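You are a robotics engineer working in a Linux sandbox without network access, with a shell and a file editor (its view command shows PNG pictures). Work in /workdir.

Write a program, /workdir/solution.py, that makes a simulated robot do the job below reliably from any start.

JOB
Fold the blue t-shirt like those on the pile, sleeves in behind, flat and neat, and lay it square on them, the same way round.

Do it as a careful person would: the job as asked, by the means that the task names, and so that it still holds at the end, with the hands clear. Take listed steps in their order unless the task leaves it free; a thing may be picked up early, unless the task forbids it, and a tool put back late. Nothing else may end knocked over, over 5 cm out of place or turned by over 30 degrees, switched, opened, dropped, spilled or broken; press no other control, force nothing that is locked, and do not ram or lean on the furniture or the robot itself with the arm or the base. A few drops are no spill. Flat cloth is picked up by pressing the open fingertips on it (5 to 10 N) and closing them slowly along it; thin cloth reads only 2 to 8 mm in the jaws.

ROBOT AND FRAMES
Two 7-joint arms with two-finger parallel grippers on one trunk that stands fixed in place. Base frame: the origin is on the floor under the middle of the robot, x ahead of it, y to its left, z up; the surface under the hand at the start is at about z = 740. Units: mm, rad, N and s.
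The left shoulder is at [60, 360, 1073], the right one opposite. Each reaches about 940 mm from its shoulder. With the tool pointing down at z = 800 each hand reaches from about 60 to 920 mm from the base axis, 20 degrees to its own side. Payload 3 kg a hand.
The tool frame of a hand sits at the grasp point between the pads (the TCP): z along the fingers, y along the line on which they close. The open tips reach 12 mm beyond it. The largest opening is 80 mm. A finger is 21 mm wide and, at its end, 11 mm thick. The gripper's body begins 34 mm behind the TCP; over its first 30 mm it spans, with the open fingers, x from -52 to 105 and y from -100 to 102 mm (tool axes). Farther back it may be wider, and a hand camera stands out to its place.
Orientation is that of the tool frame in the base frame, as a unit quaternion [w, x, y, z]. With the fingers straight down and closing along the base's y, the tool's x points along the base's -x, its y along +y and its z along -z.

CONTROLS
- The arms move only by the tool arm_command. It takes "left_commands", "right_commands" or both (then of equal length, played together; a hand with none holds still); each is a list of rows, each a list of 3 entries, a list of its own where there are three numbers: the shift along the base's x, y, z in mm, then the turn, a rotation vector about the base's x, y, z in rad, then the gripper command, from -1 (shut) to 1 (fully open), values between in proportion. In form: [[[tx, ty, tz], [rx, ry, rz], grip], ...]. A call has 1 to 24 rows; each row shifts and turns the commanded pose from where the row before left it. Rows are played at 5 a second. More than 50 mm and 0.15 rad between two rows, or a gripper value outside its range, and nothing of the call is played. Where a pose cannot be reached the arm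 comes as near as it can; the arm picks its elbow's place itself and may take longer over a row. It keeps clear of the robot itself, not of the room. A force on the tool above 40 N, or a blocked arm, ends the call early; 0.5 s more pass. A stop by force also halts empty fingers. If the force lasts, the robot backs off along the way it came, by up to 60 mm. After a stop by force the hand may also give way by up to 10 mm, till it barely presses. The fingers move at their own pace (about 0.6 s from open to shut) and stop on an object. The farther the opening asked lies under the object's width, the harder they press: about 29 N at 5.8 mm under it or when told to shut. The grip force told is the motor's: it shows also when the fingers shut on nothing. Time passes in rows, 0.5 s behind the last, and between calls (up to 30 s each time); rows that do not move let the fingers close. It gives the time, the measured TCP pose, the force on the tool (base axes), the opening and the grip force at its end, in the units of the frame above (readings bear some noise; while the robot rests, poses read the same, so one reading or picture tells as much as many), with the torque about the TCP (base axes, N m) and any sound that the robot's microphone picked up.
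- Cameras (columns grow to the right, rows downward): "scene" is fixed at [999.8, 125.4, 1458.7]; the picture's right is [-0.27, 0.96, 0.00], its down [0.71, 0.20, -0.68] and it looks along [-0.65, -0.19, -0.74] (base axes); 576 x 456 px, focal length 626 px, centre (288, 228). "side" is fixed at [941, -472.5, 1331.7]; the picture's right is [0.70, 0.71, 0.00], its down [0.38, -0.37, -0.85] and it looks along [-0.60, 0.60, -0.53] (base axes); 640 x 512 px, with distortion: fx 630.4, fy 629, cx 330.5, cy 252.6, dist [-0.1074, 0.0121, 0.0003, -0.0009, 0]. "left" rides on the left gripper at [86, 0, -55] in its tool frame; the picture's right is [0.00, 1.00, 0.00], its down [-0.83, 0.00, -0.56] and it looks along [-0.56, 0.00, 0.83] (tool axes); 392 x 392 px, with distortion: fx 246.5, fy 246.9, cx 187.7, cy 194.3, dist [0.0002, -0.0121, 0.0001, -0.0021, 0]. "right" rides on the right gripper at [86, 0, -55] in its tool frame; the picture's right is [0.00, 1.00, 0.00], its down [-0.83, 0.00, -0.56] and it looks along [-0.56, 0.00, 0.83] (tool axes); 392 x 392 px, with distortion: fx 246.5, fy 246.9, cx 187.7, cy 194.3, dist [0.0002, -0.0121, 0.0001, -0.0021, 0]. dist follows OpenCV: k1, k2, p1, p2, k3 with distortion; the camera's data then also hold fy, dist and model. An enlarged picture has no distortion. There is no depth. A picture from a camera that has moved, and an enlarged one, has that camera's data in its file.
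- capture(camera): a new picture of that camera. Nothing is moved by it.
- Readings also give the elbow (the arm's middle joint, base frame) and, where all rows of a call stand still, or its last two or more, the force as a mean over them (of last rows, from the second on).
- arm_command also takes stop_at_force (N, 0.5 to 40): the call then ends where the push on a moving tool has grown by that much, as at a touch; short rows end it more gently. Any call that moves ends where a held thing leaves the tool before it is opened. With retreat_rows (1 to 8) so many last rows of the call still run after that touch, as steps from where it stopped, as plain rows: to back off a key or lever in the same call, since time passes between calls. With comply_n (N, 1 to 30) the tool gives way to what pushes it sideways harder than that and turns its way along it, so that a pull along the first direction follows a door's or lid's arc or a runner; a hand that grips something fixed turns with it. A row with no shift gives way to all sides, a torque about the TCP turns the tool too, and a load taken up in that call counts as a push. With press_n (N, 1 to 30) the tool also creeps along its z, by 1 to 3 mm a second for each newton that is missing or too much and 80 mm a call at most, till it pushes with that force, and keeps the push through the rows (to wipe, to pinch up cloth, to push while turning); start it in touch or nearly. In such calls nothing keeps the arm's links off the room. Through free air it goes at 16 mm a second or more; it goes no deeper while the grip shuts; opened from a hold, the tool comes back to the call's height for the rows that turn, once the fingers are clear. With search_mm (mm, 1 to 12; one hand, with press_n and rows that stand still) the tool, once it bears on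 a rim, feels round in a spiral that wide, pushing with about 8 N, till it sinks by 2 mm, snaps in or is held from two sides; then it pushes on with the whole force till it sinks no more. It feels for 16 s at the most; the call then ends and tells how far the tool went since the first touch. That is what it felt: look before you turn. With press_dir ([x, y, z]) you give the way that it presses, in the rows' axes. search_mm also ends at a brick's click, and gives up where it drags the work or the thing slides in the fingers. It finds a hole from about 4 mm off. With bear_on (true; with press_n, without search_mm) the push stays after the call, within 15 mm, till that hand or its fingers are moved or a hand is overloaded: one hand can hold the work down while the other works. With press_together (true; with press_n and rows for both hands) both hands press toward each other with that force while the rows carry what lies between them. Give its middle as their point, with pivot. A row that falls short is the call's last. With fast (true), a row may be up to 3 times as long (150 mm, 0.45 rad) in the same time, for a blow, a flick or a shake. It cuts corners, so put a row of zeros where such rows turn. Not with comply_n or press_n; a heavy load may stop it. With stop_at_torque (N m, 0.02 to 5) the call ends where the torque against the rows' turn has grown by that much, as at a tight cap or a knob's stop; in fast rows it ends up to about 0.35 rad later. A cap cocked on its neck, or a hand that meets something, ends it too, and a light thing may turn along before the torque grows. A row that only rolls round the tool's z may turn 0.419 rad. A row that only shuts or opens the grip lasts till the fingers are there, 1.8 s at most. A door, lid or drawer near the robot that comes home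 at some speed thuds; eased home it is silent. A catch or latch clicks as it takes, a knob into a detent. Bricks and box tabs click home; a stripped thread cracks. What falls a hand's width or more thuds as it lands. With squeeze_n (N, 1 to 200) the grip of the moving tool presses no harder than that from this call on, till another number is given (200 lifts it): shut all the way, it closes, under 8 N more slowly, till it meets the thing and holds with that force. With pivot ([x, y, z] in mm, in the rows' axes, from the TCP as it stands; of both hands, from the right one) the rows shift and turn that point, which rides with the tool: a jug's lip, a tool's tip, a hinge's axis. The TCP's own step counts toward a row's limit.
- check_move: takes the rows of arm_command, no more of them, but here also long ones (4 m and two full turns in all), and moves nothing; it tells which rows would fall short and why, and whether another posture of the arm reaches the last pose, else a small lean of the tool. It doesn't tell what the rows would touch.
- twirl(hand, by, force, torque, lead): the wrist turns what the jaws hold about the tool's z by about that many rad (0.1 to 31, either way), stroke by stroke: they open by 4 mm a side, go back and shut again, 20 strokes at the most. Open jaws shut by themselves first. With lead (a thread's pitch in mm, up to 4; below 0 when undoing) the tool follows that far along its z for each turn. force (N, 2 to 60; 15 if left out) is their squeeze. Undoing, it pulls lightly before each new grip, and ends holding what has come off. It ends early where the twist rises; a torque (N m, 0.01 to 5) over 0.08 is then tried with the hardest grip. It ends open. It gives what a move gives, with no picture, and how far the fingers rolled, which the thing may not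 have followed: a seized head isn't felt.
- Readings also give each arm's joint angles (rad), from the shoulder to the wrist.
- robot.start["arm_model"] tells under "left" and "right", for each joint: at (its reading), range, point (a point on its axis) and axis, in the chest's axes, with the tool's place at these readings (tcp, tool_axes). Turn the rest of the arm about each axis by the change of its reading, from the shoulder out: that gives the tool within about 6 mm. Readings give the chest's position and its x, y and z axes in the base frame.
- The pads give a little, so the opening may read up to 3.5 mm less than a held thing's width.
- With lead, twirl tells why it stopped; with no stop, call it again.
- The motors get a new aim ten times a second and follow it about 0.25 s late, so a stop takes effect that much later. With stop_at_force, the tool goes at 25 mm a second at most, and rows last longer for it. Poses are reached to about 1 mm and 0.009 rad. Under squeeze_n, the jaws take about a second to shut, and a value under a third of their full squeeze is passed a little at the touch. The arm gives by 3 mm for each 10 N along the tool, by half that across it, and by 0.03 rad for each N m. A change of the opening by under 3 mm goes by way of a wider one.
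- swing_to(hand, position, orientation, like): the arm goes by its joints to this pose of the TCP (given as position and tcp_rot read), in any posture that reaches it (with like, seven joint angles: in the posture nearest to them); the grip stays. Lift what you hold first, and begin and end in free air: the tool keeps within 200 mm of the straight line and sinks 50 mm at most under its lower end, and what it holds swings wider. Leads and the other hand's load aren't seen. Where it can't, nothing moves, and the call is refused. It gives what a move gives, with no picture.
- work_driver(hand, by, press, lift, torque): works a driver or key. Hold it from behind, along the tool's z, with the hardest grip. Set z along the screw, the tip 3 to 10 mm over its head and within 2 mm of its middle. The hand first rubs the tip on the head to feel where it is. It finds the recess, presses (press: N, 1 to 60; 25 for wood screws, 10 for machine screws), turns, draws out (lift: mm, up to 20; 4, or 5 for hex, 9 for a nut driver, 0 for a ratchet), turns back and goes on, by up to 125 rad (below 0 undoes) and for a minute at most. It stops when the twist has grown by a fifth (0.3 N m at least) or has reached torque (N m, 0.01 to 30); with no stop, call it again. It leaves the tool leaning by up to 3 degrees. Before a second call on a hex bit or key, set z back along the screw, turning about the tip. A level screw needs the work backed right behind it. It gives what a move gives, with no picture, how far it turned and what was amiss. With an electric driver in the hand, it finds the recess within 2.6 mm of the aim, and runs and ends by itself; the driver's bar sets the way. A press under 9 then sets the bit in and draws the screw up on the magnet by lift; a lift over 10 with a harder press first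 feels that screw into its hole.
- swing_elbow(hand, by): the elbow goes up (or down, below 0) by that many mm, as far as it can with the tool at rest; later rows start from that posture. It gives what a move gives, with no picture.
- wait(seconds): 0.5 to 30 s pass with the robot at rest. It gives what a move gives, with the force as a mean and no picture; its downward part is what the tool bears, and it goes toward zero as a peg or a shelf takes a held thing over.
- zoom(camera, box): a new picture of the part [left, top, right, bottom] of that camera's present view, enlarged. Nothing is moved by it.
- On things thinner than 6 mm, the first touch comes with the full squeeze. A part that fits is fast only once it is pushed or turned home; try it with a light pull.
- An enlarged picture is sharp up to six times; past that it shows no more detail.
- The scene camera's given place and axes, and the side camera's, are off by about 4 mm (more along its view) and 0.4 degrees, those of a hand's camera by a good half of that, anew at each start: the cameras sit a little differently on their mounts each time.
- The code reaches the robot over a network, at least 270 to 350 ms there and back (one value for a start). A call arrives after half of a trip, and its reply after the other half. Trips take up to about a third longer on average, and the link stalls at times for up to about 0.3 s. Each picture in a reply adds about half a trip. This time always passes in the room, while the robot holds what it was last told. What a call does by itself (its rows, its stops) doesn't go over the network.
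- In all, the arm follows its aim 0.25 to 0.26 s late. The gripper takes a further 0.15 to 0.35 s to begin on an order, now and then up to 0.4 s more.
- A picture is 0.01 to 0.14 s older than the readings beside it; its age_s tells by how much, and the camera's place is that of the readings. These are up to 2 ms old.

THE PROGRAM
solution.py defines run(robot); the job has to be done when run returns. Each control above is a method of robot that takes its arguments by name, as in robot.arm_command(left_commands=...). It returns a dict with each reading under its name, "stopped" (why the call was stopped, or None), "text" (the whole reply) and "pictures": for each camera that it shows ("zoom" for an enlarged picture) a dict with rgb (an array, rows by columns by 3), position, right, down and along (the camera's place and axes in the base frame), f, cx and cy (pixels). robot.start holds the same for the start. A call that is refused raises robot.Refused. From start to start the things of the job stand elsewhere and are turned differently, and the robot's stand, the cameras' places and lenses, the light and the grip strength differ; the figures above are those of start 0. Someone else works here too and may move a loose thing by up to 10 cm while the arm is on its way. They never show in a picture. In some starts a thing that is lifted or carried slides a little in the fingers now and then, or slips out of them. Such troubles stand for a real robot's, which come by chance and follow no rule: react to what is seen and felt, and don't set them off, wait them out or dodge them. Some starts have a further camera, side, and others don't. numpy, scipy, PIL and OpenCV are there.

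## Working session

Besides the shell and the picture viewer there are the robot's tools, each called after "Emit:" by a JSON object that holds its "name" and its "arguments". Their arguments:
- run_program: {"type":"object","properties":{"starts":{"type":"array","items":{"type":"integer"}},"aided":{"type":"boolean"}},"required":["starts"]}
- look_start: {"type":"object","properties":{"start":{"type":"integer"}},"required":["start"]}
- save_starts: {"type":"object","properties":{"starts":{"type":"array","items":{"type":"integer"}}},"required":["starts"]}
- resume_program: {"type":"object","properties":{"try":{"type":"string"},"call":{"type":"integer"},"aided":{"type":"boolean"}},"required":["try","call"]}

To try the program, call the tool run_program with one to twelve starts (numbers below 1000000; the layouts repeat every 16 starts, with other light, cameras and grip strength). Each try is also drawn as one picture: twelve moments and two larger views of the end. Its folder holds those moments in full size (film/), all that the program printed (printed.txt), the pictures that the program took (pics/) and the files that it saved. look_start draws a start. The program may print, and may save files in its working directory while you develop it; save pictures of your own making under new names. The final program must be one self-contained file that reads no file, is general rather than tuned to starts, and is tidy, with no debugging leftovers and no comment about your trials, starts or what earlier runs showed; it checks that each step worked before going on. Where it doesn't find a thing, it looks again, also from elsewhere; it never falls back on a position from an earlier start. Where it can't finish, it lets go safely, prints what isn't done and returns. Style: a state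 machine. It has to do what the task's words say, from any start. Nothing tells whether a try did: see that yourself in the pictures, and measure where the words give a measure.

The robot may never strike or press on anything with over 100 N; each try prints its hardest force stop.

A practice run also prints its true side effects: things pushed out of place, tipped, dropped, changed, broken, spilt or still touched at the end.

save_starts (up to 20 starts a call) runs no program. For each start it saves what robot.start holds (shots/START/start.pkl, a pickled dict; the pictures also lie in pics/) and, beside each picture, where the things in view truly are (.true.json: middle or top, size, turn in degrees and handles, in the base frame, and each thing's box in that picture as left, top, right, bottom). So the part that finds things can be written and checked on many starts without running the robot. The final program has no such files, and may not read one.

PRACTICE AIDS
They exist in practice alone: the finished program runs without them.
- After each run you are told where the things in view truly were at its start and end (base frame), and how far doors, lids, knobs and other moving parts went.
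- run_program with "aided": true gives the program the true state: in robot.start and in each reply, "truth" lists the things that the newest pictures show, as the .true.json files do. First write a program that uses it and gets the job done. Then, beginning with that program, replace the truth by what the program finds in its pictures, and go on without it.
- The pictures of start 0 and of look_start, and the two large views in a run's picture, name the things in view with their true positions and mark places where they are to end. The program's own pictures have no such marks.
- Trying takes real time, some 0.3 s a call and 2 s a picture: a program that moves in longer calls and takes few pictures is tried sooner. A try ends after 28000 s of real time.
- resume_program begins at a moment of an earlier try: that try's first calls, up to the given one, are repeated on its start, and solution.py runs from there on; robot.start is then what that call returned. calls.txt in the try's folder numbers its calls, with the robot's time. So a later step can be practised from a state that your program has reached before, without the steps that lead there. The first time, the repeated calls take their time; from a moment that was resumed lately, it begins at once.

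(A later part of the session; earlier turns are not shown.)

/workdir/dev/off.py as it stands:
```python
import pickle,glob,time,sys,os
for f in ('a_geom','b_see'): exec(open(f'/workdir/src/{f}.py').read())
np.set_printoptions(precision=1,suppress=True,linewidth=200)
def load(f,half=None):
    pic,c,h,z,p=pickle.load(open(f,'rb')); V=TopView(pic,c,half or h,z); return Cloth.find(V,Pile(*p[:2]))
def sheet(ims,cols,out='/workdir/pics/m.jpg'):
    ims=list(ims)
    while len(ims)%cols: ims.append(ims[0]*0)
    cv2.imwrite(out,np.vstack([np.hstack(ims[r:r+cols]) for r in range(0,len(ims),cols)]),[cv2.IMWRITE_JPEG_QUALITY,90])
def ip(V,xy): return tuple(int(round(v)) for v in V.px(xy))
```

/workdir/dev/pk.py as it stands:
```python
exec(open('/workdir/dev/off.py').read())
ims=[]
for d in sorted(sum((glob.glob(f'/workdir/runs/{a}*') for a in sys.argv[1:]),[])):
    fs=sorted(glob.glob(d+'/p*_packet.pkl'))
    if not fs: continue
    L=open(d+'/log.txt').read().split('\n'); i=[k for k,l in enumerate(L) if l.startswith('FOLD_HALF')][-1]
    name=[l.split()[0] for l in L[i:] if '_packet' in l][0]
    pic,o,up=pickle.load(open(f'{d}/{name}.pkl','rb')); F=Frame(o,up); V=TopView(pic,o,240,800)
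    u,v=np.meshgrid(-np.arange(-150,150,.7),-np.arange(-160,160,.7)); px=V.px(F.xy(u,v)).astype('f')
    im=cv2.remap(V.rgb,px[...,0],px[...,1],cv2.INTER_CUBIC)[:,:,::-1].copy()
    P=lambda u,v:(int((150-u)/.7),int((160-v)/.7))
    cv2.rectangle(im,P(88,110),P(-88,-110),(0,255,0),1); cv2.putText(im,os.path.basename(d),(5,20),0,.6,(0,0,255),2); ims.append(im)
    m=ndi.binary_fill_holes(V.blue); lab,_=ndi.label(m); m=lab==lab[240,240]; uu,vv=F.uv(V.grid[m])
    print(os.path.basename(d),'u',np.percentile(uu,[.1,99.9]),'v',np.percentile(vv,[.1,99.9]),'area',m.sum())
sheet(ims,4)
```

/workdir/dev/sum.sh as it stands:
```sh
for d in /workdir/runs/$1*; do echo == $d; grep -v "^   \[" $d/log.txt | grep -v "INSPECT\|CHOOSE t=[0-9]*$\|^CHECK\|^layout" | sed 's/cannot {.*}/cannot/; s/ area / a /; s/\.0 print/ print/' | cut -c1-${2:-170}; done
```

```bash
cd /workdir; sh dev/sum.sh 023 150 | grep -v "   pile \|SWING" ; python3 dev/pk.py 023
```

```text
== /workdir/runs/023_start21
SURVEY t=0
   p01_look a 30027 print 0.0 mid [603.7  50.8]
CHOOSE t=10 312.9329920607564 422.9329920607564 906.9329920607564 32.44732154137586 [ 548.9 -387.8] 24.27309629246801
HANG t=10
   p02_look a 37797 print 0.0 mid [547.1 177.1]
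HANG t=34
   p03_look a 49034 print 0.0 mid [475.7  41.9]
SPREAD t=57
   p04_look a 77683 print 0.0 mid [463.2 106.9]
LAY_BY_HEM t=79
   p05_look a 126351 print 5599.0 mid [581.1  34.9]
   folds 0 ok ball [618.2  28.4] 1.6 frame (array([618.2,  27.4]), np.float64(0.1)) ext [-189.4  231.7 -230.9  152.8] mid [-174.3  232.7]
UNROLL t=102
   p06_look a 139518 print 5553.0 mid [560.7  33.6]
   folds 0 ok ball [618.4  28.1] 1.6 frame (array([618.4,  26.7]), np.float64(-0.0)) ext [-187.7  231.3 -275.1  152. ] mid [-173.7  233.3]
FOLD_SIDE t=118
TROUBLE no cloth in the fingers
   p07_look a 137269 print 5498.0 mid [561.4  34.7]
   folds 0 ok ball [621.1  33.4] 3.8 frame (array([621.3,  30.3]), np.float64(0.7)) ext [-183.8  222.4 -275.2  153.5] mid [-169.5  221.6]
FOLD_SIDE t=140
TROUBLE no cloth in the fingers
   p08_look a 134712 print 5486.0 mid [560.9  35.7]
   folds 0 ok ball [621.8  39.1] 5.3 frame (array([622.4,  32.3]), np.float64(1.1)) ext [-178.6  215.  -275.6  153. ] mid [-165.  212.]
FOLD_SIDE t=164
TROUBLE no cloth in the fingers
   p09_look a 132437 print 5449.0 mid [561.5  37.3]
   folds 0 ok ball [623.5  44.4] 6.7 frame (array([624.4,  35.6]), np.float64(1.8)) ext [-174.8  208.1 -275.9  152.5] mid [-161.4  204.1]
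FOLD_SIDE t=184
TROUBLE no cloth in the fingers
   p10_look a 129087 print 5389.0 mid [562.5  39.5]
   folds 0 ok ball [625.5  52.6] 8.7 frame (array([627.5,  38.3]), np.float64(2.2)) ext [-167.4  198.1 -277.3  151.1] mid [-154.7  193.5]
FOLD_SIDE t=203
TROUBLE no cloth in the fingers
   p11_look a 128769 print 5386.0 mid [563.8  41.6]
   folds 0 ok ball [626.4  55.1] 9.4 frame (array([628.5,  41. ]), np.float64(3.0)) ext [-165.5  198.4 -277.   152.6] mid [-152.2  194. ]
FOLD_SIDE t=223
   p12_look a 103097 print 4633.0 mid [569.9  30.3]
   folds 1 ok ball [634.5  78.9] 7.2 frame (array([634.5,  78.9]), np.float64(5.2)) ext [-188.9   81.4 -283.8  146.4] mid [-176.9   77. ]
FOLD_SIDE t=256
TROUBLE no cloth in the fingers
   p13_look a 101892 print 4624.0 mid [568.   30.8]
   folds 1 ok ball [633.9  78.1] 6.5 frame (array([633.9,  78.1]), np.float64(5.4)) ext [-180.7   82.8 -283.3  146.4] mid [-171.8   77.9]
FOLD_SIDE t=282
   p14_look a 65459 print 5054.0 mid [564.9  39.5]
   folds 2 ok ball [635.7  46.2] 6.8 frame (array([635.6,  46.7]), np.float64(5.3)) ext [ -82.4   77.7 -283.2  149.3] mid [-76.2  77.2]
PLAN_PILE t=309
FOLD_HALF t=313
   p15_packet score 0.73 off [0.4 3.8] -0.9 astray 171
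== /workdir/runs/023_start22
SURVEY t=0
   p01_look a 29176 print 0.0 mid [540.    0.7]
CHOOSE t=11 270.5207053639788 380.5207053639788 862.5207053639788 91.85589874177992 [ 524.5 -310.7] -11.157094068311743
HANG t=11
   p02_look a 41254 print 0.0 mid [504.4 194.1]
HANG t=31
   p03_look a 58929 print 0.0 mid [438.7 116.2]
SPREAD t=53
   p04_look a 92663 print 4781.0 mid [482.7  94.6]
   folds 0 REJECTED ball [458.1  69.9] -34.2 frame None ext [-232.2  236.3 -238.3  155.9] mid [-235.1  227.7]
SPREAD t=76
   p05_look a 100788 print 0.0 mid [492.1 108.6]
LAY_BY_HEM t=99
   p06_look a 125367 print 5928.0 mid [551.1 101. ]
   folds 0 ok ball [585.2  91.1] 1.5 frame (array([585.1,  95.5]), np.float64(-0.6)) ext [-206.5  230.6 -227.3  156.2] mid [-210.5  231.5]
UNROLL t=126
   p07_look a 137149 print 5910.0 mid [531.3 101. ]
   folds 0 ok ball [582.6  90.4] 0.9 frame (array([582.5,  94.5]), np.float64(-1.1)) ext [-205.1  230.8 -264.2  156.6] mid [-209.5  232. ]
FOLD_SIDE t=138
   p08_look a 101656 print 5699.0 mid [530.2  75.1]
   folds 1 ok ball [587.  114.3] 1.3 frame (array([587. , 114.3]), np.float64(-1.9)) ext [-219.4   81.9 -270.7  153.5] mid [-222.5   80.4]
FOLD_SIDE t=164
   p09_look a 63917 print 5295.0 mid [518.7  87.4]
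   folds 2 ok ball [585.9  89.2] 2.5 frame (array([585.9,  87.4]), np.float64(-0.2)) ext [ -80.9   80.3 -273.2  154.2] mid [-75.5  75.6]
PLAN_PILE t=189
FOLD_HALF t=194
   p10_packet score 0.74 off [-2.4  8.7] 0.5 astray 0
== /workdir/runs/023_start24
SURVEY t=0
   p01_look a 29874 print 0.0 mid [589.5  -7.2]
CHOOSE t=10 364.1895525636853 474.1895525636853 924.373364038142 22.128601299766103 [ 684.2 -392.1] 19.294649832216663
HANG t=10
   p02_look a 43723 print 0.0 mid [549.8 101.6]
SPREAD t=32
   p03_look a 79720 print 1712.0 mid [555.4   2. ]
SPREAD t=57
   p04_look a 103952 print 0.0 mid [576.9  28.2]
LAY_BY_HEM t=84
   p05_look a 125928 print 5792.0 mid [635.  21.]
   folds 0 ok ball [667.3  28.8] 4.1 frame (array([667.4,  27.9]), np.float64(3.1)) ext [-231.   208.8 -224.7  156.3] mid [-219.4  213.2]
UNROLL t=105
   p06_look a 140960 print 5996.0 mid [610.1  20.6]
   folds 0 ok ball [661.4  28.2] 4.5 frame (array([661.3,  29.2]), np.float64(3.8)) ext [-232.6  208.1 -266.6  157.9] mid [-220.2  208.5]
FOLD_SIDE t=119
   p07_look a 111368 print 6103.0 mid [617.3   3.1]
   folds 1 ok ball [669.1  49.6] 4.1 frame (array([669.1,  49.6]), np.float64(3.8)) ext [-235.7   90.3 -272.3  154.3] mid [-225.    89.6]
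FOLD_SIDE t=147
   p08_look a 70867 print 6240.0 mid [605.6  22.7]
   folds 2 ok ball [668.8  23.8] 5.8 frame (array([668.3,  28.9]), np.float64(5.4)) ext [ -83.5   83.3 -275.5  154.1] mid [-82.4  83.7]
PLAN_PILE t=182
FETCH_PILE t=186
FETCH_PILE t=204
FOLD_HALF t=204
   p09_packet score 0.72 off [-2.4  8.1] 1.4 astray 0
FORCED FAIL
HANG t=233
   p10_look a 37573 print 0.0 mid [499.2 153.7]
RETURN_PILE t=266
RETURN_PILE t=284
   p11_look a 37532 print 0.0 mid [499.1 153.2]
HANG t=288
   p12_look a 38689 print 0.0 mid [538.7 186.1]
HANG t=308
   p13_look a 52609 print 0.0 mid [529.9   8.2]
SPREAD t=336
TROUBLE stopped in row 1 (right hand): the force on the tool passed its limit at 40 N (the readings are from after the stop); the commanded pose is no
   p14_look a 51937 print 0.0 mid [529.7   8.6]
HANG t=348
   p15_look a 57764 print 0.0 mid [544.5  31.4]
SPREAD t=374
   p16_look a 94778 print 5368.0 mid [569.4  25.9]
   folds 0 REJECTED ball [538.6  45.7] -25.4 frame None ext [-274.3  166.3 -181.5  242.4] mid [-252.6  168.3]
SPREAD t=395
   p17_look a 106878 print 0.0 mid [584.9  -0.6]
LAY_BY_HEM t=418
   p18_look a 124409 print 5711.0 mid [636.1  28.1]
   folds 0 ok ball [666.6  24. ] 1.2 frame (array([666.6,  25.9]), np.float64(4.6)) ext [-208.   229.8 -221.8  157.1] mid [-208.2  216.6]
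UNROLL t=441
   p19_look a 138404 print 5797.0 mid [608.5  23.7]
   folds 0 ok ball [657.8  18.3] -0.6 frame (array([657.8,  22.5]), np.float64(3.0)) ext [-209.1  231.  -267.6  156.6] mid [-208.2  216.4]
FOLD_SIDE t=453
   p20_look a 106699 print 5477.0 mid [610.4  -2.3]
   folds 1 ok ball [660.2  44.1] -0.8 frame (array([660.2,  44.1]), np.float64(1.8)) ext [-230.7   85.9 -264.8  156.3] mid [-227.4   84. ]
FOLD_SIDE t=480
   p21_look a 70689 print 5831.0 mid [604.3  24.6]
   folds 2 ok ball [662.2  21.6] -2.1 frame (array([662.4,  27. ]), np.float64(1.3)) ext [ -86.5   86.  -266.9  154.2] mid [-84.1  86.4]
PLAN_PILE t=508
FETCH_PILE t=513
FETCH_PILE t=531
FOLD_HALF t=531
   p22_packet score 0.73 off [-7.7  4.6] -2.2 astray 0
RETURN_PILE t=563
   p23_packet score 0.73 off [-9.9  2.3] -3.3 astray 0
RETURN_PILE t=579
== /workdir/runs/023_start25
SURVEY t=0
   p01_look a 29181 print 0.0 mid [ 476.7 -111.8]
CHOOSE t=12 215.80269294777975 370 803.8026929477797 0.0 [ 525.8 -552. ] 18.928165835979364
HANG t=12
   p02_look a 59799 print 0.0 mid [493.2  58.8]
SPREAD t=38
   p03_look a 89147 print 5280.0 mid [481.9 -26.9]
   folds 0 REJECTED ball [459.  -31.9] 27.8 frame None ext [-163.7  225.7 -178.   239.1] mid [-165.5  228.6]
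SPREAD t=61
   p04_look a 102745 print 0.0 mid [487.3  21.9]
LAY_BY_HEM t=86
   p05_look a 124172 print 5536.0 mid [536.6  -1.6]
   folds 0 ok ball [567.4  -6.5] -1.3 frame (array([567.5,  -5.3]), np.float64(-3.7)) ext [-224.3  227.6 -222.9  153.7] mid [-214.1  224. ]
UNROLL t=108
   p06_look a 137495 print 5587.0 mid [508.8   3.1]
   folds 0 ok ball [555.4  -0.7] 1.5 frame (array([555.4,  -1. ]), np.float64(-2.4)) ext [-227.4  231.2 -263.3  154.3] mid [-213.   230.2]
FOLD_SIDE t=123
   p07_look a 97955 print 4838.0 mid [507.4 -23.1]
   folds 1 ok ball [564.1  19.7] 4.6 frame (array([564.1,  19.7]), np.float64(-2.4)) ext [-222.4   79.5 -270.   149.5] mid [-212.5   74.6]
FOLD_SIDE t=154
   p08_look a 67940 print 5362.0 mid [500.7  -4. ]
   folds 2 ok ball [565.3   2.8] 0.5 frame (array([565.3,  -5.7]), np.float64(-1.3)) ext [ -82.9   83.3 -272.5  151.8] mid [-80.6  80.5]
PLAN_PILE t=182
FETCH_PILE t=187
FETCH_PILE t=205
FOLD_HALF t=205
   p09_packet score 0.76 off [5.1 4.8] -0.4 astray 0
RETURN_PILE t=238
   p10_packet score 0.77 off [0.9 4.9] -3.0 astray 0
RETURN_PILE t=257
== /workdir/runs/023_start26
SURVEY t=0
   p01_look a 28888 print 0.0 mid [ 486.4 -180.2]
CHOOSE t=12 213.68209335938798 370 803.682093359388 0.0 [ 451.7 -450. ] -17.00667827700806
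HANG t=12
   p02_look a 54172 print 0.0 mid [495.   66.9]
SPREAD t=38
   p03_look a 96537 print 5623.0 mid [482.3 -19. ]
   folds 0 REJECTED ball [464.8 -26.1] 27.7 frame None ext [-166.8  232.9 -168.8  241.8] mid [-168.7  235.2]
SPREAD t=61
   p04_look a 102713 print 0.0 mid [493.3   5.9]
LAY_BY_HEM t=87
   p05_look a 126438 print 5662.0 mid [531.   -3.1]
   folds 0 ok ball [562.3  -3.9] -2.1 frame (array([562.2,  -5.2]), np.float64(-3.5)) ext [-231.8  228.7 -225.6  153.3] mid [-224.6  222.5]
UNROLL t=110
   p06_look a 142667 print 5609.0 mid [491.7  -4.1]
   folds 0 ok ball [545.   -9.7] -4.3 frame (array([545. , -10.2]), np.float64(-6.1)) ext [-230.3  231.6 -271.4  153.3] mid [-220.9  226.5]
FOLD_SIDE t=125
   p07_look a 108916 print 5605.0 mid [488.2 -23.4]
   folds 1 ok ball [548.5  14. ] -5.3 frame (array([548.5,  14. ]), np.float64(-6.0)) ext [-237.8   88.5 -272.3  151.3] mid [-231.5   88.3]
FOLD_SIDE t=158
   p08_look a 69801 print 5039.0 mid [477.1   2.4]
   folds 2 ok ball [548.1 -21.6] -7.0 frame (array([550.1,  -5.2]), np.float64(-6.5)) ext [ -94.9   90.3 -271.7  154.1] mid [-85.6  87. ]
PLAN_PILE t=186
FETCH_PILE t=190
FETCH_PILE t=212
FOLD_HALF t=212
   p09_packet score 0.71 off [-9.5  7.1] 3.2 astray 0
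RETURN_PILE t=242
   p10_packet score 0.71 off [-9.7  6.8] 0.3 astray 0
RETURN_PILE t=260
== /workdir/runs/023_start27
SURVEY t=0
   p01_look a 29414 print 0.0 mid [527.3 -75.8]
CHOOSE t=10 211.13683739655113 370 805.1368373965511 0.0 [ 397.1 -427.1] -7.215886728797786
HANG t=10
   p02_look a 54229 print 0.0 mid [492.5  74.1]
SPREAD t=34
   p03_look a 98890 print 5886.0 mid [487.1  11.6]
   folds 0 REJECTED ball [471.    4.6] 17.4 frame None ext [-172.   253.3 -166.4  238.4] mid [-173.6  256.8]
SPREAD t=59
TROUBLE no cloth in the fingers
   p04_look a 37568 print 0.0 mid [536.2   2.2]
HANG t=84
   p05_look a 45626 print 0.0 mid [411.9 125.1]
SPREAD t=104
   p06_look a 95740 print 4806.0 mid [477.4   8. ]
   folds 0 REJECTED ball [453.7  31.3] -34.6 frame None ext [-282.8  163.7 -198.6  245.8] mid [-248.7  165.9]
SPREAD t=130
   p07_look a 106496 print 0.0 mid [492.6 -31.9]
LAY_BY_HEM t=157
   p08_look a 129900 print 5838.0 mid [541.    4.3]
   folds 0 ok ball [575.5   2.4] -1.8 frame (array([575.6,   4.5]), np.float64(2.2)) ext [-220.8  227.6 -232.6  155.2] mid [-214.9  214.9]
UNROLL t=182
   p09_look a 143511 print 5803.0 mid [520.5   3.4]
   folds 0 ok ball [575.2   2.4] -1.9 frame (array([575.3,   3.6]), np.float64(1.5)) ext [-218.8  228.  -275.1  155. ] mid [-213.   217.3]
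FOLD_SIDE t=197
   p10_look a 110008 print 5512.0 mid [522.8 -19.2]
   folds 1 ok ball [578.7  27. ] -2.1 frame (array([578.7,  27. ]), np.float64(1.1)) ext [-239.5   85.  -274.8  156.4] mid [-242.2   84.8]
FOLD_SIDE t=219
   p11_look a 65954 print 5733.0 mid [513.6  -1.6]
   folds 2 ok ball [587.2  -5.6] -2.7 frame (array([587.4,  -1.5]), np.float64(-0.1)) ext [ -85.2   84.8 -278.9  153. ] mid [-79.1  79.9]
PLAN_PILE t=243
FOLD_HALF t=248
   p12_packet score 0.73 off [-6.1 10.2] 2.7 astray 0
== /workdir/runs/023_start29
SURVEY t=0
   p01_look a 30647 print 0.0 mid [687.6 -37.5]
CHOOSE t=12 412.80003539704694 485.0143676974536 930.0143676974536 0.0 [ 596.8 -463.6] 7.2071743840476765
HANG t=12
   p02_look a 52391 print 0.0 mid [597.6  77.8]
SPREAD t=35
   p03_look a 103391 print 5369.0 mid [578.2  10.9]
   folds 0 REJECTED ball [567.9   5.9] 18.6 frame None ext [-174.3  247.5 -190.1  235.4] mid [-175.7  250.4]
SPREAD t=61
   p04_look a 104664 print 0.0 mid [590.4   7.6]
LAY_BY_HEM t=83
   p05_look a 127877 print 5918.0 mid [646.6  -3.6]
   folds 0 ok ball [678.2  -7.9] -1.6 frame (array([678.3,  -2.9]), np.float64(-1.6)) ext [-231.3  223.8 -225.1  152.8] mid [-221.   214.1]
UNROLL t=109
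   p06_look a 140805 print 5831.0 mid [621.2  -2.7]
   folds 0 ok ball [670.1  -8.9] -1.4 frame (array([670.2,  -2.7]), np.float64(-2.0)) ext [-231.   224.  -263.1  154.4] mid [-221.6  214.2]
DRAW_UP t=122
   p07_look a 140291 print 5808.0 mid [657.2  -2.5]
   folds 0 ok ball [711.7  -4.1] -0.3 frame (array([711.7,   0.2]), np.float64(-1.5)) ext [-227.6  209.4 -268.2  153.7] mid [-219.1  200.3]
FOLD_SIDE t=137
   p08_look a 104625 print 5761.0 mid [654.3 -27.5]
   folds 1 ok ball [713.5  11.6] -4.3 frame (array([713.5,  11.6]), np.float64(-4.1)) ext [-225.1   84.8 -270.7  149.6] mid [-217.6   82.5]
FOLD_SIDE t=164
   p09_look a 73531 print 6191.0 mid [649.4  -3.7]
   folds 2 ok ball [714.8  -4.5] -2.8 frame (array([714.7,  -6.1]), np.float64(-2.4)) ext [ -89.2   87.2 -274.7  147.9] mid [-86.2  86.8]
PLAN_PILE t=189
FETCH_PILE t=194
FETCH_PILE t=212
FETCH_PILE t=228
FOLD_HALF t=228
   p10_packet score 0.74 off [6.7 0.4] 0.2 astray 0
RETURN_PILE t=256
   p11_packet score 0.77 off [3.9 0.2] -1.8 astray 0
RETURN_PILE t=275
== /workdir/runs/023_start30
SURVEY t=0
   p01_look a 29350 print 0.0 mid [501.6 -37.4]
CHOOSE t=11 216.60372720561264 370 806.6037272056126 0.0 [ 502.6 -407.7] -8.774323428178736
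HANG t=11
   p02_look a 38244 print 0.0 mid [483.8  89.3]
HANG t=35
   p03_look a 49729 print 1632.0 mid [464.7  -3.1]
SPREAD t=62
   p04_look a 96277 print 5578.0 mid [465.3  27.7]
   folds 0 REJECTED ball [437.7   4.4] 25.1 frame None ext [-165.   290.  -172.7  242.1] mid [-166.6  246.3]
SPREAD t=85
   p05_look a 101729 print 0.0 mid [488.4  -6.5]
LAY_BY_HEM t=112
   p06_look a 121587 print 5738.0 mid [531.3  -0.4]
   folds 0 ok ball [567.1   5.4] 4.5 frame (array([566.7,  10.5]), np.float64(3.3)) ext [-230.4  187.7 -224.6  150.5] mid [-223.8  186. ]
UNROLL t=138
   p07_look a 135801 print 5636.0 mid [506.8  -0.2]
   folds 0 ok ball [563.6   7. ] 5.3 frame (array([563.3,  10.9]), np.float64(3.9)) ext [-230.7  188.4 -270.6  150.4] mid [-223.8  187. ]
FOLD_SIDE t=154
   p08_look a 105767 print 4940.0 mid [512.6 -16.1]
   folds 1 ok ball [568.3  29.5] 5.7 frame (array([568.3,  29.5]), np.float64(3.9)) ext [-229.8   88.  -275.6  148.1] mid [-225.9   83.1]
FOLD_SIDE t=186
   p09_look a 65783 print 5551.0 mid [498.9  -3.9]
   folds 2 ok ball [570.   -1.9] 3.6 frame (array([569.9,   0.4]), np.float64(3.4)) ext [ -82.7   81.7 -278.   147.7] mid [-77.6  78.6]
PLAN_PILE t=220
FETCH_PILE t=224
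FETCH_PILE t=239
FOLD_HALF t=239
   p10_packet score 0.72 off [-6.6  5.9] -3.8 astray 0
RETURN_PILE t=273
   p11_packet score 0.73 off [-7.6  4.9] -6.1 astray 0
RETURN_PILE t=288
023_start21 u [-303.9  304.4] v [-303.5  304.8] area 204427
023_start22 u [-99.2 100.1] v [-103.4  112.4] area 37104
023_start24 u [-100.1   84.9] v [-104.8  106.3] area 36027
023_start25 u [-85.4  93.4] v [-106.4  111.5] area 36057
023_start26 u [-101.3   85.7] v [-102.6  108. ] area 36016
023_start27 u [-99.6  88.3] v [-100.   111.7] area 35125
023_start29 u [-91.5 104.1] v [-109.5  106.3] area 38553
023_start30 u [-101.7   86.3] v [-104.4  104.8] area 34730
```

View /workdir/pics/m.jpg

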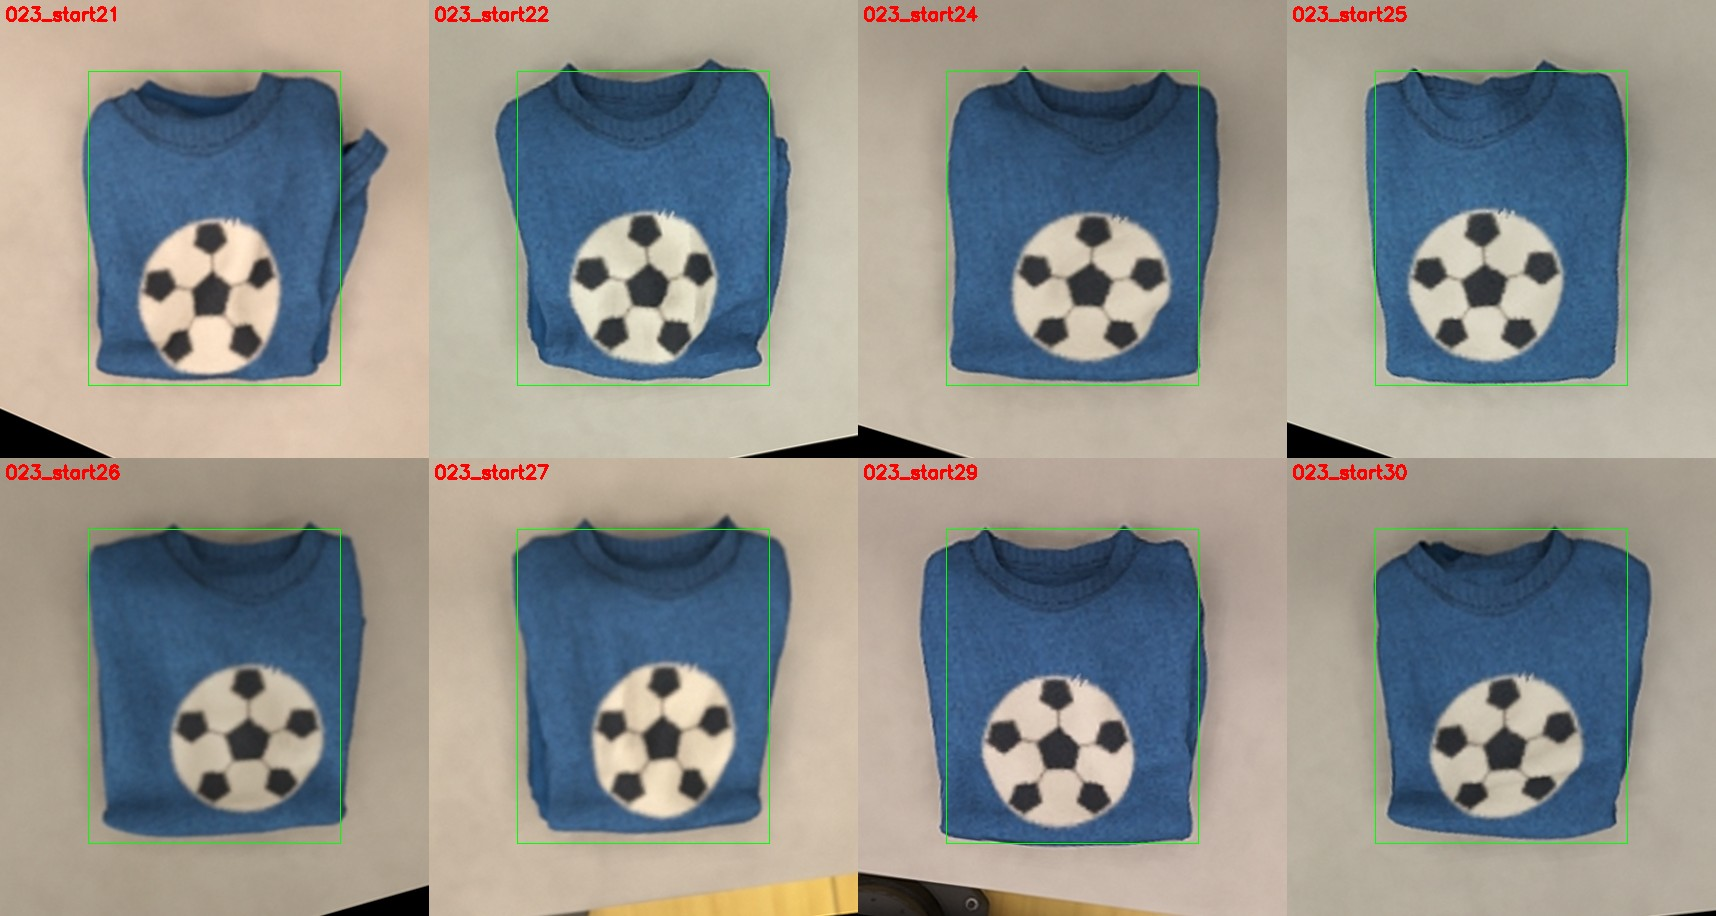

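```bash
cd /workdir; awk '/^FOLD_SIDE t=118/,/^PLAN_PILE/' runs/023_start21/log.txt | grep -v "INSPECT\|CHOOSE\|p[0-9]*_look\|folds" | sed 's/q=\[[^]]*\]//g' | cut -c1-220
```

```text
FOLD_SIDE t=118
   [122.4 r2] n=8  l:[ 519  519 1036] e=[-0.8 -1.4  6. ] w=79.9 F=[0.0, 0.2, -0.3]  r:[358 112 959] e=[-0.4  1.9  9.2] w=80.2 F=[0.2, -0.5, 0.1] 
   [124.7 r1] n=7  r:[357 110 812] e=[-0.9  0.6 11.2] w=40.2 F=[-1.3, 0.1, 0.4]  l:[736 100 802] e=[-4.4 -5.3  2.1] w=40.0 F=[-0.1, 0.1, 1.8] 
   [127.1 r16] n=4  r:[356 109 760] e=[-2.3 -1.   6.2] w=40.2 F=[-1.0, 0.1, -0.2]  l:[739 108 756] e=[-1.6  2.6  3.1] w=40.0 F=[0.4, -0.5, -0.1] 
   [133.3 r58] n=3  r:[357 109 767] e=[-1.5 -0.7  6. ] w=0.1 F=[-0.5, -0.2, -0.2]  l:[739 108 763] e=[-1.3  2.2  1.8] w=3.8 F=[-0.3, 0.2, -0.4] 
TROUBLE no cloth in the fingers
   [135.2 r14] n=3  l:[740 108 808] e=[-0.8  2.6  2. ] w=35.6 F=[1.1, 0.4, -1.3]  r:[356 109 810] e=[-2.1 -0.7  3.3] w=35.7 F=[0.5, 0.3, 0.2] 
   [137.9 r2] n=8  l:[ 570   32 1228] e=[-0.2 -0.3  0.2] w=80.0 F=[0.4, -0.1, -0.1]  r:[ 518 -520 1032] e=[-1.6 -0.2  2.4] w=80.1 F=[0.5, -0.6, -0.3] 
   [139.7 r1] n=2  l:[ 548   51 1263] e=[ 2.6  0.6 -0.5] w=80.0 F=[-0.6, -0.6, -0.7]  r:[ 519 -521 1033] e=[-0.9 -0.9  2.8] w=80.1 F=[0.4, -0.2, -0.3] 
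FOLD_SIDE t=140
   [144.6 r3] n=8  l:[ 516  517 1028] e=[-4.5 -2.7 -1.9] w=80.0 F=[0.4, 0.7, -0.3]  r:[357 108 956] e=[-3.7 -2.4  5.8] w=80.1 F=[0.4, 0.2, 0.2] 
   [147.7 r3] n=7  r:[355 112 805] e=[-4.9  1.4  5.1] w=39.7 F=[-0.5, -0.8, 0.2]  l:[731 111 805] e=[-2.3  0.2  5.1] w=39.8 F=[0.7, -0.2, 0.4] 
   [149.4 r7] n=4  r:[358 110 760] e=[-2.3  0.   6.3] w=39.7 F=[0.0, 0.4, 0.1]  l:[732 110 756] e=[-1.5 -0.2  2.6] w=39.8 F=[0.6, 0.1, 0.2] 
   [155.8 r60] n=3  r:[358 109 767] e=[-2.6 -1.   6. ] w=0.0 F=[-0.2, 0.1, 0.6]  l:[732 112 764] e=[-1.7  1.2  2.6] w=4.3 F=[-0.4, 0.6, -0.2] 
TROUBLE no cloth in the fingers
   [157.7 r14] n=3  l:[731 112 808] e=[-2.   1.4  1.2] w=36.0 F=[0.5, 1.1, -0.3]  r:[355 108 812] e=[-5.1 -1.6  5.5] w=36.2 F=[0.0, -0.6, -0.5] 
   [160.8 r2] n=8  l:[ 572   39 1235] e=[1.4 6.6 7. ] w=79.6 F=[-0.5, 0.2, -0.7]  r:[ 521 -521 1035] e=[ 1.1 -0.7  4.9] w=80.0 F=[-0.9, -0.3, -0.3] 
   [163.5 r1] n=2  l:[ 548   57 1269] e=[1.6 5.  5.8] w=79.6 F=[0.0, -0.5, 0.0]  r:[ 522 -522 1034] e=[ 1.6 -2.   4.5] w=80.0 F=[0.4, -0.5, -0.1] 
FOLD_SIDE t=164
   [167.7 r2] n=8  l:[ 518  519 1032] e=[-1.6 -1.3  1.6] w=79.6 F=[-0.8, 0.3, -1.6]  r:[366 114 957] e=[6.1 3.2 7. ] w=80.0 F=[-0.7, -0.3, 0.2] 
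   [170.7 r2] n=7  r:[359 113 807] e=[-1.   3.   6.8] w=40.1 F=[-0.3, 0.3, -0.2]  l:[728 112 800] e=[-4.5 -1.6 -0.3] w=39.6 F=[-0.4, 0.3, 0.5] 
   [172.4 r8] n=4  r:[360 110 761] e=[-0.8  0.1  7.5] w=40.1 F=[0.4, 0.5, 0.2]  l:[731 115 756] e=[-1.4  1.5  3.2] w=39.6 F=[0.3, 0.0, -0.7] 
   [176.1 r34] n=3  r:[359 110 769] e=[-1.2 -0.2  8.1] w=0.3 F=[0.1, 0.0, 0.2]  l:[731 114 765] e=[-1.1  1.   3.6] w=3.6 F=[0.0, 0.7, -0.3] 
TROUBLE no cloth in the fingers
   [178.7 r16] n=3  l:[731 115 808] e=[-1.2  1.4  2.2] w=35.8 F=[-0.2, 0.5, 0.4]  r:[359 110 815] e=[-1.7 -0.8  8.5] w=36.3 F=[0.0, -1.3, 0.2] 
   [181.9 r2] n=8  l:[ 569   32 1231] e=[-1.6 -0.4  2.5] w=79.7 F=[0.0, -0.1, -0.5]  r:[ 517 -519 1036] e=[-3.2  0.8  5.7] w=80.0 F=[0.5, 0.1, -0.4] 
   [184.5 r1] n=2  l:[ 545   52 1264] e=[-1.4 -3.2  0.2] w=79.7 F=[0.0, 0.2, -0.4]  r:[ 517 -519 1036] e=[-3.2  0.7  5.6] w=80.0 F=[-0.5, 0.7, 1.5] 
FOLD_SIDE t=184
   [188.6 r2] n=8  l:[ 519  517 1037] e=[-0.8 -3.   7.1] w=79.7 F=[-1.1, -0.9, 1.1]  r:[360 109 958] e=[-0.6 -0.7  7.5] w=80.0 F=[0.0, 0.7, 0.9] 
   [191.6 r3] n=7  r:[361 111 809] e=[0.4 1.2 8.3] w=39.9 F=[0.5, 0.1, -0.2]  l:[722 120 801] e=[-3.4  1.9  0.3] w=39.6 F=[0.8, -0.7, -0.1] 
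   [193.2 r7] n=4  r:[360 109 761] e=[-0.5 -1.3  8. ] w=39.9 F=[0.1, -0.3, 0.2]  l:[723 119 756] e=[-2.   1.3  2.7] w=39.6 F=[0.0, 0.2, 0.3] 
   [196.3 r30] n=3  r:[361 109 768] e=[-0.  -0.8  6.6] w=0.0 F=[0.1, -0.2, -0.2]  l:[722 120 764] e=[-2.9  1.9  2.2] w=4.4 F=[0.9, -1.1, -0.3] 
TROUBLE no cloth in the fingers
   [198.1 r19] n=3  l:[722 118 810] e=[-3.9 -0.1  4.1] w=36.5 F=[-0.2, 1.1, -0.9]  r:[358 109 811] e=[-2.7 -1.3  5.1] w=36.0 F=[0.7, -0.1, 0.0] 
   [200.6 r3] n=8  l:[ 568   35 1232] e=[-2.3  2.9  4.2] w=79.5 F=[0.1, 1.1, -0.9]  r:[ 515 -523 1035] e=[-5.4 -3.3  5.4] w=79.8 F=[-0.6, 0.1, 0.4] 
   [203.2 r2] n=2  l:[ 546   62 1267] e=[-1.9  3.1  3.9] w=79.5 F=[-0.2, -0.8, 0.3]  r:[ 514 -525 1034] e=[-5.8 -4.6  4.4] w=79.8 F=[0.3, 0.3, -0.7] 
FOLD_SIDE t=203
   [208.0 r3] n=8  l:[ 521  522 1034] e=[0.7 1.9 3.9] w=79.5 F=[0.0, 0.2, 0.5]  r:[363 110 955] e=[ 1.2 -1.5  5.1] w=79.8 F=[0.2, -0.4, -0.7] 
   [211.0 r2] n=7  r:[361 110 810] e=[-0.8 -1.3  9.9] w=39.7 F=[-1.2, -0.3, -0.1]  l:[752 124 804] e=[-0.2  2.1  4. ] w=39.8 F=[0.0, 0.0, -0.6] 
   [212.6 r9] n=4  r:[361 110 760] e=[-0.9 -1.   7.1] w=39.7 F=[0.5, -0.3, 0.0]  l:[751 125 757] e=[-0.9  2.4  3.9] w=39.8 F=[1.1, 0.5, 0.9] 
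   [214.7 r19] n=3  r:[362 110 768] e=[-0.  -1.4  6.8] w=0.1 F=[0.2, -0.4, 0.5]  l:[751 124 765] e=[-0.4  2.3  3.3] w=3.5 F=[0.4, 0.1, -0.2] 
TROUBLE no cloth in the fingers
   [216.7 r21] n=3  l:[752 123 808] e=[0.2 0.8 1.7] w=35.5 F=[0.2, -0.3, -0.8]  r:[364 111 814] e=[1.3 0.2 7.6] w=35.9 F=[0.8, -0.3, -0.9] 
   [220.1 r3] n=8  l:[ 571   34 1229] e=[0.7 1.5 0.8] w=80.2 F=[0.1, -0.2, 0.2]  r:[ 521 -518 1043] e=[ 1.4  1.5 12.9] w=79.8 F=[0.0, 0.4, 0.0] 
   [222.7 r2] n=2  l:[ 549   60 1264] e=[-1.6  0.9  0.8] w=80.2 F=[0.2, -0.2, -0.3]  r:[ 521 -520 1042] e=[ 1.  -0.4 11.6] w=79.8 F=[0.6, 0.3, -0.2] 
FOLD_SIDE t=223
   [227.8 r3] n=8  l:[ 521  522 1030] e=[ 0.9  2.  -0.2] w=80.2 F=[-0.3, 0.4, -0.3]  r:[354 115 968] e=[-8.   4.7 17.7] w=79.8 F=[-0.1, 0.3, 0.2] 
   SWING right [362.4 110.2 950. ] 230.6 [ 0.9  0.2  0.1  2.2 -0.   0.8  1. ] None
   [233.6 r2] n=7  r:[361 107 802] e=[-1.5 -3.6  1.2] w=39.8 F=[0.0, -1.3, 0.2]  l:[748 126 801] e=[-3.7 -0.3  0.5] w=39.9 F=[1.0, 0.1, -0.1] 
   [235.4 r10] n=4  r:[361 108 755] e=[-1.6 -2.   1.4] w=39.8 F=[0.0, 1.0, 1.3]  l:[751 127 756] e=[-1.1  0.4  2.4] w=39.9 F=[-0.3, 0.8, 1.0] 
   [242.4 r93] n=3  r:[363 110 762] e=[ 0.3 -0.2  0.4] w=4.2 F=[0.0, 0.4, -0.2]  l:[750 127 764] e=[-1.6  0.6  2.4] w=3.3 F=[0.0, -0.6, 0.8] 
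   [244.6 r29] n=5  r:[368 -14 921] e=[-0.7  0.8 -2.7] w=4.2 F=[-0.5, 0.6, -0.6]  l:[756   4 929] e=[-2.7  2.1  5.4] w=3.3 F=[-0.2, -0.3, -0.1] 
   [248.0 r38] n=9  r:[362 117 767] e=[-0.2 -1.1 -0.1] w=4.2 F=[0.0, 1.5, 0.0]  l:[749 133 769] e=[-2.3 -1.2  1.3] w=3.3 F=[0.1, 0.0, 0.6] 
   [250.6 r24] n=3  l:[749 136 814] e=[-2.4  1.7  1.6] w=35.2 F=[0.1, -0.4, 0.2]  r:[361 118 813] e=[-0.9 -0.   0.5] w=35.7 F=[0.9, -0.6, 0.3] 
   [253.8 r2] n=8  l:[ 569   35 1228] e=[-1.6  2.9 -0.2] w=79.6 F=[-0.9, -0.2, -0.3]  r:[ 519 -525 1027] e=[-0.8 -5.  -2.6] w=79.9 F=[-0.2, 0.2, 0.1] 
   [255.8 r1] n=2  l:[ 526   33 1268] e=[-3.2  3.7  2.5] w=79.6 F=[-0.9, 0.2, 0.1]  r:[ 519 -525 1028] e=[-1.  -4.9 -2.4] w=79.9 F=[-1.8, -0.9, 0.2] 
FOLD_SIDE t=256
   [259.4 r2] n=5  r:[ 519 -525 1027] e=[-0.8 -5.2 -2.6] w=79.9 F=[-0.1, -0.3, 0.2]  l:[388 -25 954] e=[3.7 2.9 4.2] w=79.6 F=[0.3, 0.7, 0.6] 
   [262.8 r2] n=8  l:[386 -23 803] e=[2.6 4.7 2.7] w=39.5 F=[-0.6, 0.2, 0.3]  r:[768  13 795] e=[ 5.7 -3.5 -5.4] w=39.7 F=[0.4, -0.4, -1.6] 
   [264.4 r10] n=4  l:[384 -27 757] e=[0.2 0.8 3.6] w=39.5 F=[-0.5, -0.5, 0.6]  r:[766  16 756] e=[ 3.3 -0.1  2.8] w=39.7 F=[-1.0, -0.1, 6.8] 
   [270.6 r68] n=3  l:[383 -28 764] e=[-1.   0.4  2.7] w=0.4 F=[0.1, 0.3, 0.4]  r:[764  16 758] e=[ 1.1  0.2 -2.8] w=4.0 F=[0.1, 0.2, -0.1] 
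TROUBLE no cloth in the fingers
   [272.4 r18] n=3  l:[383 -27 808] e=[-0.6  1.   1.2] w=36.0 F=[0.3, 1.3, -0.2]  r:[763  17 804] e=[-0.1  0.9 -2.7] w=36.1 F=[-0.2, 0.1, -1.2] 
   [274.7 r2] n=8  l:[451  -4 998] e=[0. 0. 0.] w=79.8 F=[-0.3, 0.5, -0.7]  r:[ 660 -207  936] e=[0. 0. 0.] w=80.0 F=[-0.3, 0.8, 0.0]  left hand out of reach, approached as far as the arm can:row 4 (row 4: the arm would 
   SWING left [ 570.4   32.4 1228.3] 277.5 [0.5 0.3 0.1 1.2 0.1 1.8 0.6] None
   SWING right [ 520. -520. 1030.] 279.9 [-0.4 -0.1  0.   2.3  0.   0.9 -0.3] None
   [282.4 r2] n=2  l:[ 526   28 1264] e=[-1.6  0.5 -2. ] w=79.8 F=[-0.4, -0.2, -0.3]  r:[ 520 -520 1030] e=[ 0.   0.4 -0.1] w=80.0 F=[-0.4, 0.7, 0.3] 
FOLD_SIDE t=282
   [286.7 r2] n=5  r:[ 520 -520 1030] e=[ 0.1  0.4 -0.1] w=80.0 F=[1.0, -0.4, 0.0]  l:[383 -32 948] e=[-1.7 -2.3 -2.1] w=79.8 F=[0.1, -1.0, -0.2] 
   [290.1 r3] n=8  l:[387 -29 804] e=[2.1 0.7 4. ] w=39.8 F=[-0.3, 0.8, 0.7]  r:[765  16 801] e=[ 1.2 -0.2  0.4] w=39.9 F=[0.0, 0.5, 0.3] 
   [291.8 r9] n=4  l:[385 -30 755] e=[0.5 0.4 1.9] w=39.8 F=[0.0, -0.9, 1.2]  r:[765  17 756] e=[0.6 0.5 2.6] w=39.9 F=[-0.3, 0.3, 4.4] 
   [298.1 r65] n=3  l:[385 -28 762] e=[0.8 1.5 0.8] w=4.3 F=[0.3, 1.0, -0.1]  r:[764  16 761] e=[ 0.1 -0.4  0.1] w=3.9 F=[0.0, 0.0, 0.4] 
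   [300.7 r25] n=5  l:[374  94 922] e=[ 1.5 -0.1 -1.3] w=4.3 F=[0.0, 0.7, 1.0]  r:[752 141 923] e=[-0.1  0.8 -0. ] w=3.9 F=[-0.8, -0.5, 0.1] 
   [304.1 r28] n=9  l:[389 -46 766] e=[ 2.4  1.9 -1.4] w=4.3 F=[0.4, -0.3, -0.8]  r:[767  -2 769] e=[1.  0.1 1.9] w=3.9 F=[0.3, -0.8, 0.6] 
   [306.9 r16] n=3  l:[388 -47 812] e=[ 1.6  1.2 -0.6] w=36.3 F=[0.3, 0.2, 0.0]  r:[767  -4 814] e=[ 1.1 -2.1  1.2] w=35.8 F=[0.1, -0.3, -0.4] 
   [309.4 r2] n=7  l:[ 570   35 1228] e=[-0.4  2.7 -0.5] w=80.2 F=[0.1, 0.6, -0.6]  r:[ 523 -516 1025] e=[ 2.9  4.  -4.6] w=79.9 F=[0.0, -0.1, 0.5] 
PLAN_PILE t=309
```

```bash
cd /workdir; awk '/^SPREAD t=336/,/^HANG t=348/' runs/023_start24/log.txt | cut -c1-420; echo; awk '/^SPREAD t=59/,/^HANG t=84/' runs/023_start27/log.txt | sed 's/q=\[[^]]*\]//g'| cut -c1-330;  awk '/^FORCED/,/^RETURN/' runs/023_start24/log.txt | sed 's/q=\[[^]]*\]//g'| cut -c1-330; tail -n 12 runs/023_start24/calls.txt | cut -c1-200
```

```text
SPREAD t=336
   [340.9 r2] n=8  l:[521 194 796] e=[ 7.5 -2.1 -4. ] w=45.1 F=[0.6, 0.5, 0.7] q=[ 0.1  0.4  0.2  2.4 -0.2  0.4 -0.8] r:[ 533 -211  794] e=[-1.   5.2 -6.8] w=44.9 F=[0.4, -0.7, 0.0] q=[ 0.1  0.4  0.1  2.4 -0.1  0.4 -1.4]
   [342.5 r6] n=4  l:[518 195 755] e=[ 4.8 -1.1  1.3] w=45.1 F=[0.6, 0.6, 7.4] q=[ 0.2  0.5  0.1  2.4 -0.2  0.3 -0.8] r:[ 536 -214  752] e=[ 1.3  2.2 -1.2] w=45.1 F=[-0.7, 1.2, 7.3] q=[ 0.2  0.5  0.1  2.4 -0.2  0.3 -1.3]
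   [344.0 r8] n=3 stopped in row 1 (right hand): the force on the tool passed its limit at 40 N (the reading l:[519 195 755] e=[0. 0. 0.] w=25.3 F=[-0.4, -0.1, 3.2] q=[ 0.2  0.5  0.1  2.4 -0.2  0.3 -0.8] r:[ 536 -214  752] e=[0. 0. 0.] w=6.4 F=[0.5, -0.8, 1.5] q=[ 0.2  0.5  0.1  2.4 -0.2  0.3 -1.3]
TROUBLE stopped in row 1 (right hand): the force on the tool passed its limit at 40 N (the readings are from after the stop); the commanded pose is now the measured one
   [345.8 r10] n=3  l:[521 197 800] e=[ 2.2  1.7 -0.4] w=35.9 F=[0.4, 0.7, 0.3] q=[ 0.1  0.4  0.2  2.4 -0.2  0.4 -0.9] r:[ 538 -215  797] e=[ 2.4 -0.4 -0.1] w=36.3 F=[0.2, -0.1, -0.1] q=[ 0.1  0.4  0.1  2.4 -0.2  0.4 -1.4]
INSPECT t=346
   [348.0 r1] n=7  l:[ 578   26 1233] e=[-0.7  3.7 -0.2] w=80.0 F=[0.7, 1.2, -0.4] q=[ 0.3  0.3  0.3  1.2 -0.   1.7  0.6] r:[ 521 -518 1031] e=[0.7 2.3 1. ] w=79.7 F=[-0.5, 1.5, -0.6] q=[-0.2 -0.1 -0.1  2.3 -0.   0.9 -0.3]
   p14_look area 51937.0 print 0.0 mid [529.7   8.6]
CHOOSE t=348
HANG t=348

SPREAD t=59
   [62.7 r2] n=6  l:[690  91 799] e=[ 0.7  5.1 -1.1] w=44.7 F=[-0.5, -1.5, -0.2]  r:[ 354 -161  804] e=[-2.7  6.2  4.1] w=44.9 F=[1.2, 0.1, 0.1] 
   [64.3 r10] n=4  l:[689  88 754] e=[-0.1  1.5  1.1] w=44.7 F=[-0.4, 1.3, 3.0]  r:[ 356 -164  756] e=[-0.8  3.8  2.5] w=44.8 F=[-1.2, 0.2, 3.8] 
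   [70.5 r62] n=3  l:[690  87 762] e=[0.3 0.6 0.6] w=5.4 F=[-0.7, -0.3, -0.1]  r:[ 356 -165  762] e=[-1.1  1.9  0.4] w=6.5 F=[-0.6, 0.4, -0.3] 
   [73.2 r36] n=8  l:[ 760  206 1136] e=[-2.7 -3.2  1.2] w=5.4 F=[0.0, 0.1, -0.3]  r:[ 758 -206 1135] e=[-4.6  2.9  0.1] w=6.3 F=[1.2, 0.9, -0.3] 
   [75.5 r30] n=14 stopped in row 7 (right hand): the force on the tool changed by as much as was asked; the  l:[ 763  236 1136] e=[0. 0. 0.] w=5.3 F=[0.4, 0.0, -0.5]  r:[ 762 -234 1135] e=[0. 0. 0.] w=0.0 F=[-0.9, 1.6, 0.2] 
TROUBLE no cloth in the fingers
   [79.3 r50] n=14  l:[517  -2 811] e=[-3.1 -1.7  1.3] w=3.6 F=[-0.2, 0.7, -0.2] 
   [81.2 r21] n=3  l:[519   0 855] e=[-0.6 -0.   0. ] w=35.5 F=[-0.8, 0.0, -0.1]  r:[ 761 -234 1180] e=[-1.2  0.1  0.7] w=35.9 F=[0.2, -0.1, 0.3] 
INSPECT t=81
   [84.3 r9] n=7  l:[ 536    0 1224] e=[-1.7 -0.1 -2. ] w=79.5 F=[-0.3, -0.4, 0.1]  r:[ 517 -519 1031] e=[-2.8  1.2  0.8] w=79.9 F=[0.1, -0.6, -0.3] 
   p04_look area 37568.0 print 0.0 mid [536.2   2.2]
CHOOSE t=84
HANG t=84
FORCED FAIL
HANG t=233
   [236.4 r2] n=2  l:[ 522  518 1029] e=[ 2.  -2.4 -0.8] w=79.4 F=[0.1, -0.9, 0.2] 
   [237.8 r1] n=3  r:[ 734 -296  876] e=[-0.1  0.2  4.6] w=44.9 F=[-0.8, 0.8, 1.3] 
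   [242.0 r39] n=6 stopped in row 5 (right hand): the force on the tool changed by as much as was asked; the  r:[ 735 -296  800] e=[0. 0. 0.] w=44.9 F=[0.5, -0.6, 2.0] 
   [244.1 r30] n=6  r:[ 736 -296  798] e=[ 0.3  0.2 -1.8] w=44.9 F=[0.1, -0.6, 7.0] 
   [250.4 r80] n=3  r:[ 735 -296  802] e=[-0.4  0.2 -4. ] w=8.0 F=[0.3, -0.3, 0.7] 
   [252.8 r29] n=4  r:[ 732 -294 1032] e=[-3.7  2.  -7.8] w=7.8 F=[-0.1, 0.2, -0.6] 
   [254.4 r16] n=4  r:[ 533 -138 1284] e=[-0.9  3.6 -6.5] w=7.6 F=[0.1, -0.3, -0.9] 
   [258.2 r31] n=14  r:[535 329 765] e=[ 0.8  1.  -3.1] w=6.8 F=[0.2, -1.7, 5.3] 
   [261.8 r22] n=3  r:[533 330 812] e=[-1.4  1.5 -1.5] w=35.5 F=[0.7, 0.8, 0.7] 
INSPECT t=262
   [265.6 r3] n=10  l:[ 583   17 1231] e=[ 3.7 -5.2 -2.4] w=79.4 F=[0.1, 0.0, -0.5]  r:[ 524 -520 1030] e=[ 4.3  0.5 -0. ] w=80.1 F=[-1.0, 0.6, -0.6] 
   p10_look area 37573.0 print 0.0 mid [499.2 153.7]
CHOOSE t=266
RETURN_PILE t=266
252 566.7 s check_move
253 568.1 s arm_command
254 569.7 s arm_command
255 575.0 s arm_command
256 576.6 s arm_command
257 579.0 s arm_command
258 579.3 s capture
259 582.0 s arm_command
260 582.4 s capture
261 585.5 s arm_command
262 585.8 s capture
263 587.8 s arm_command
```

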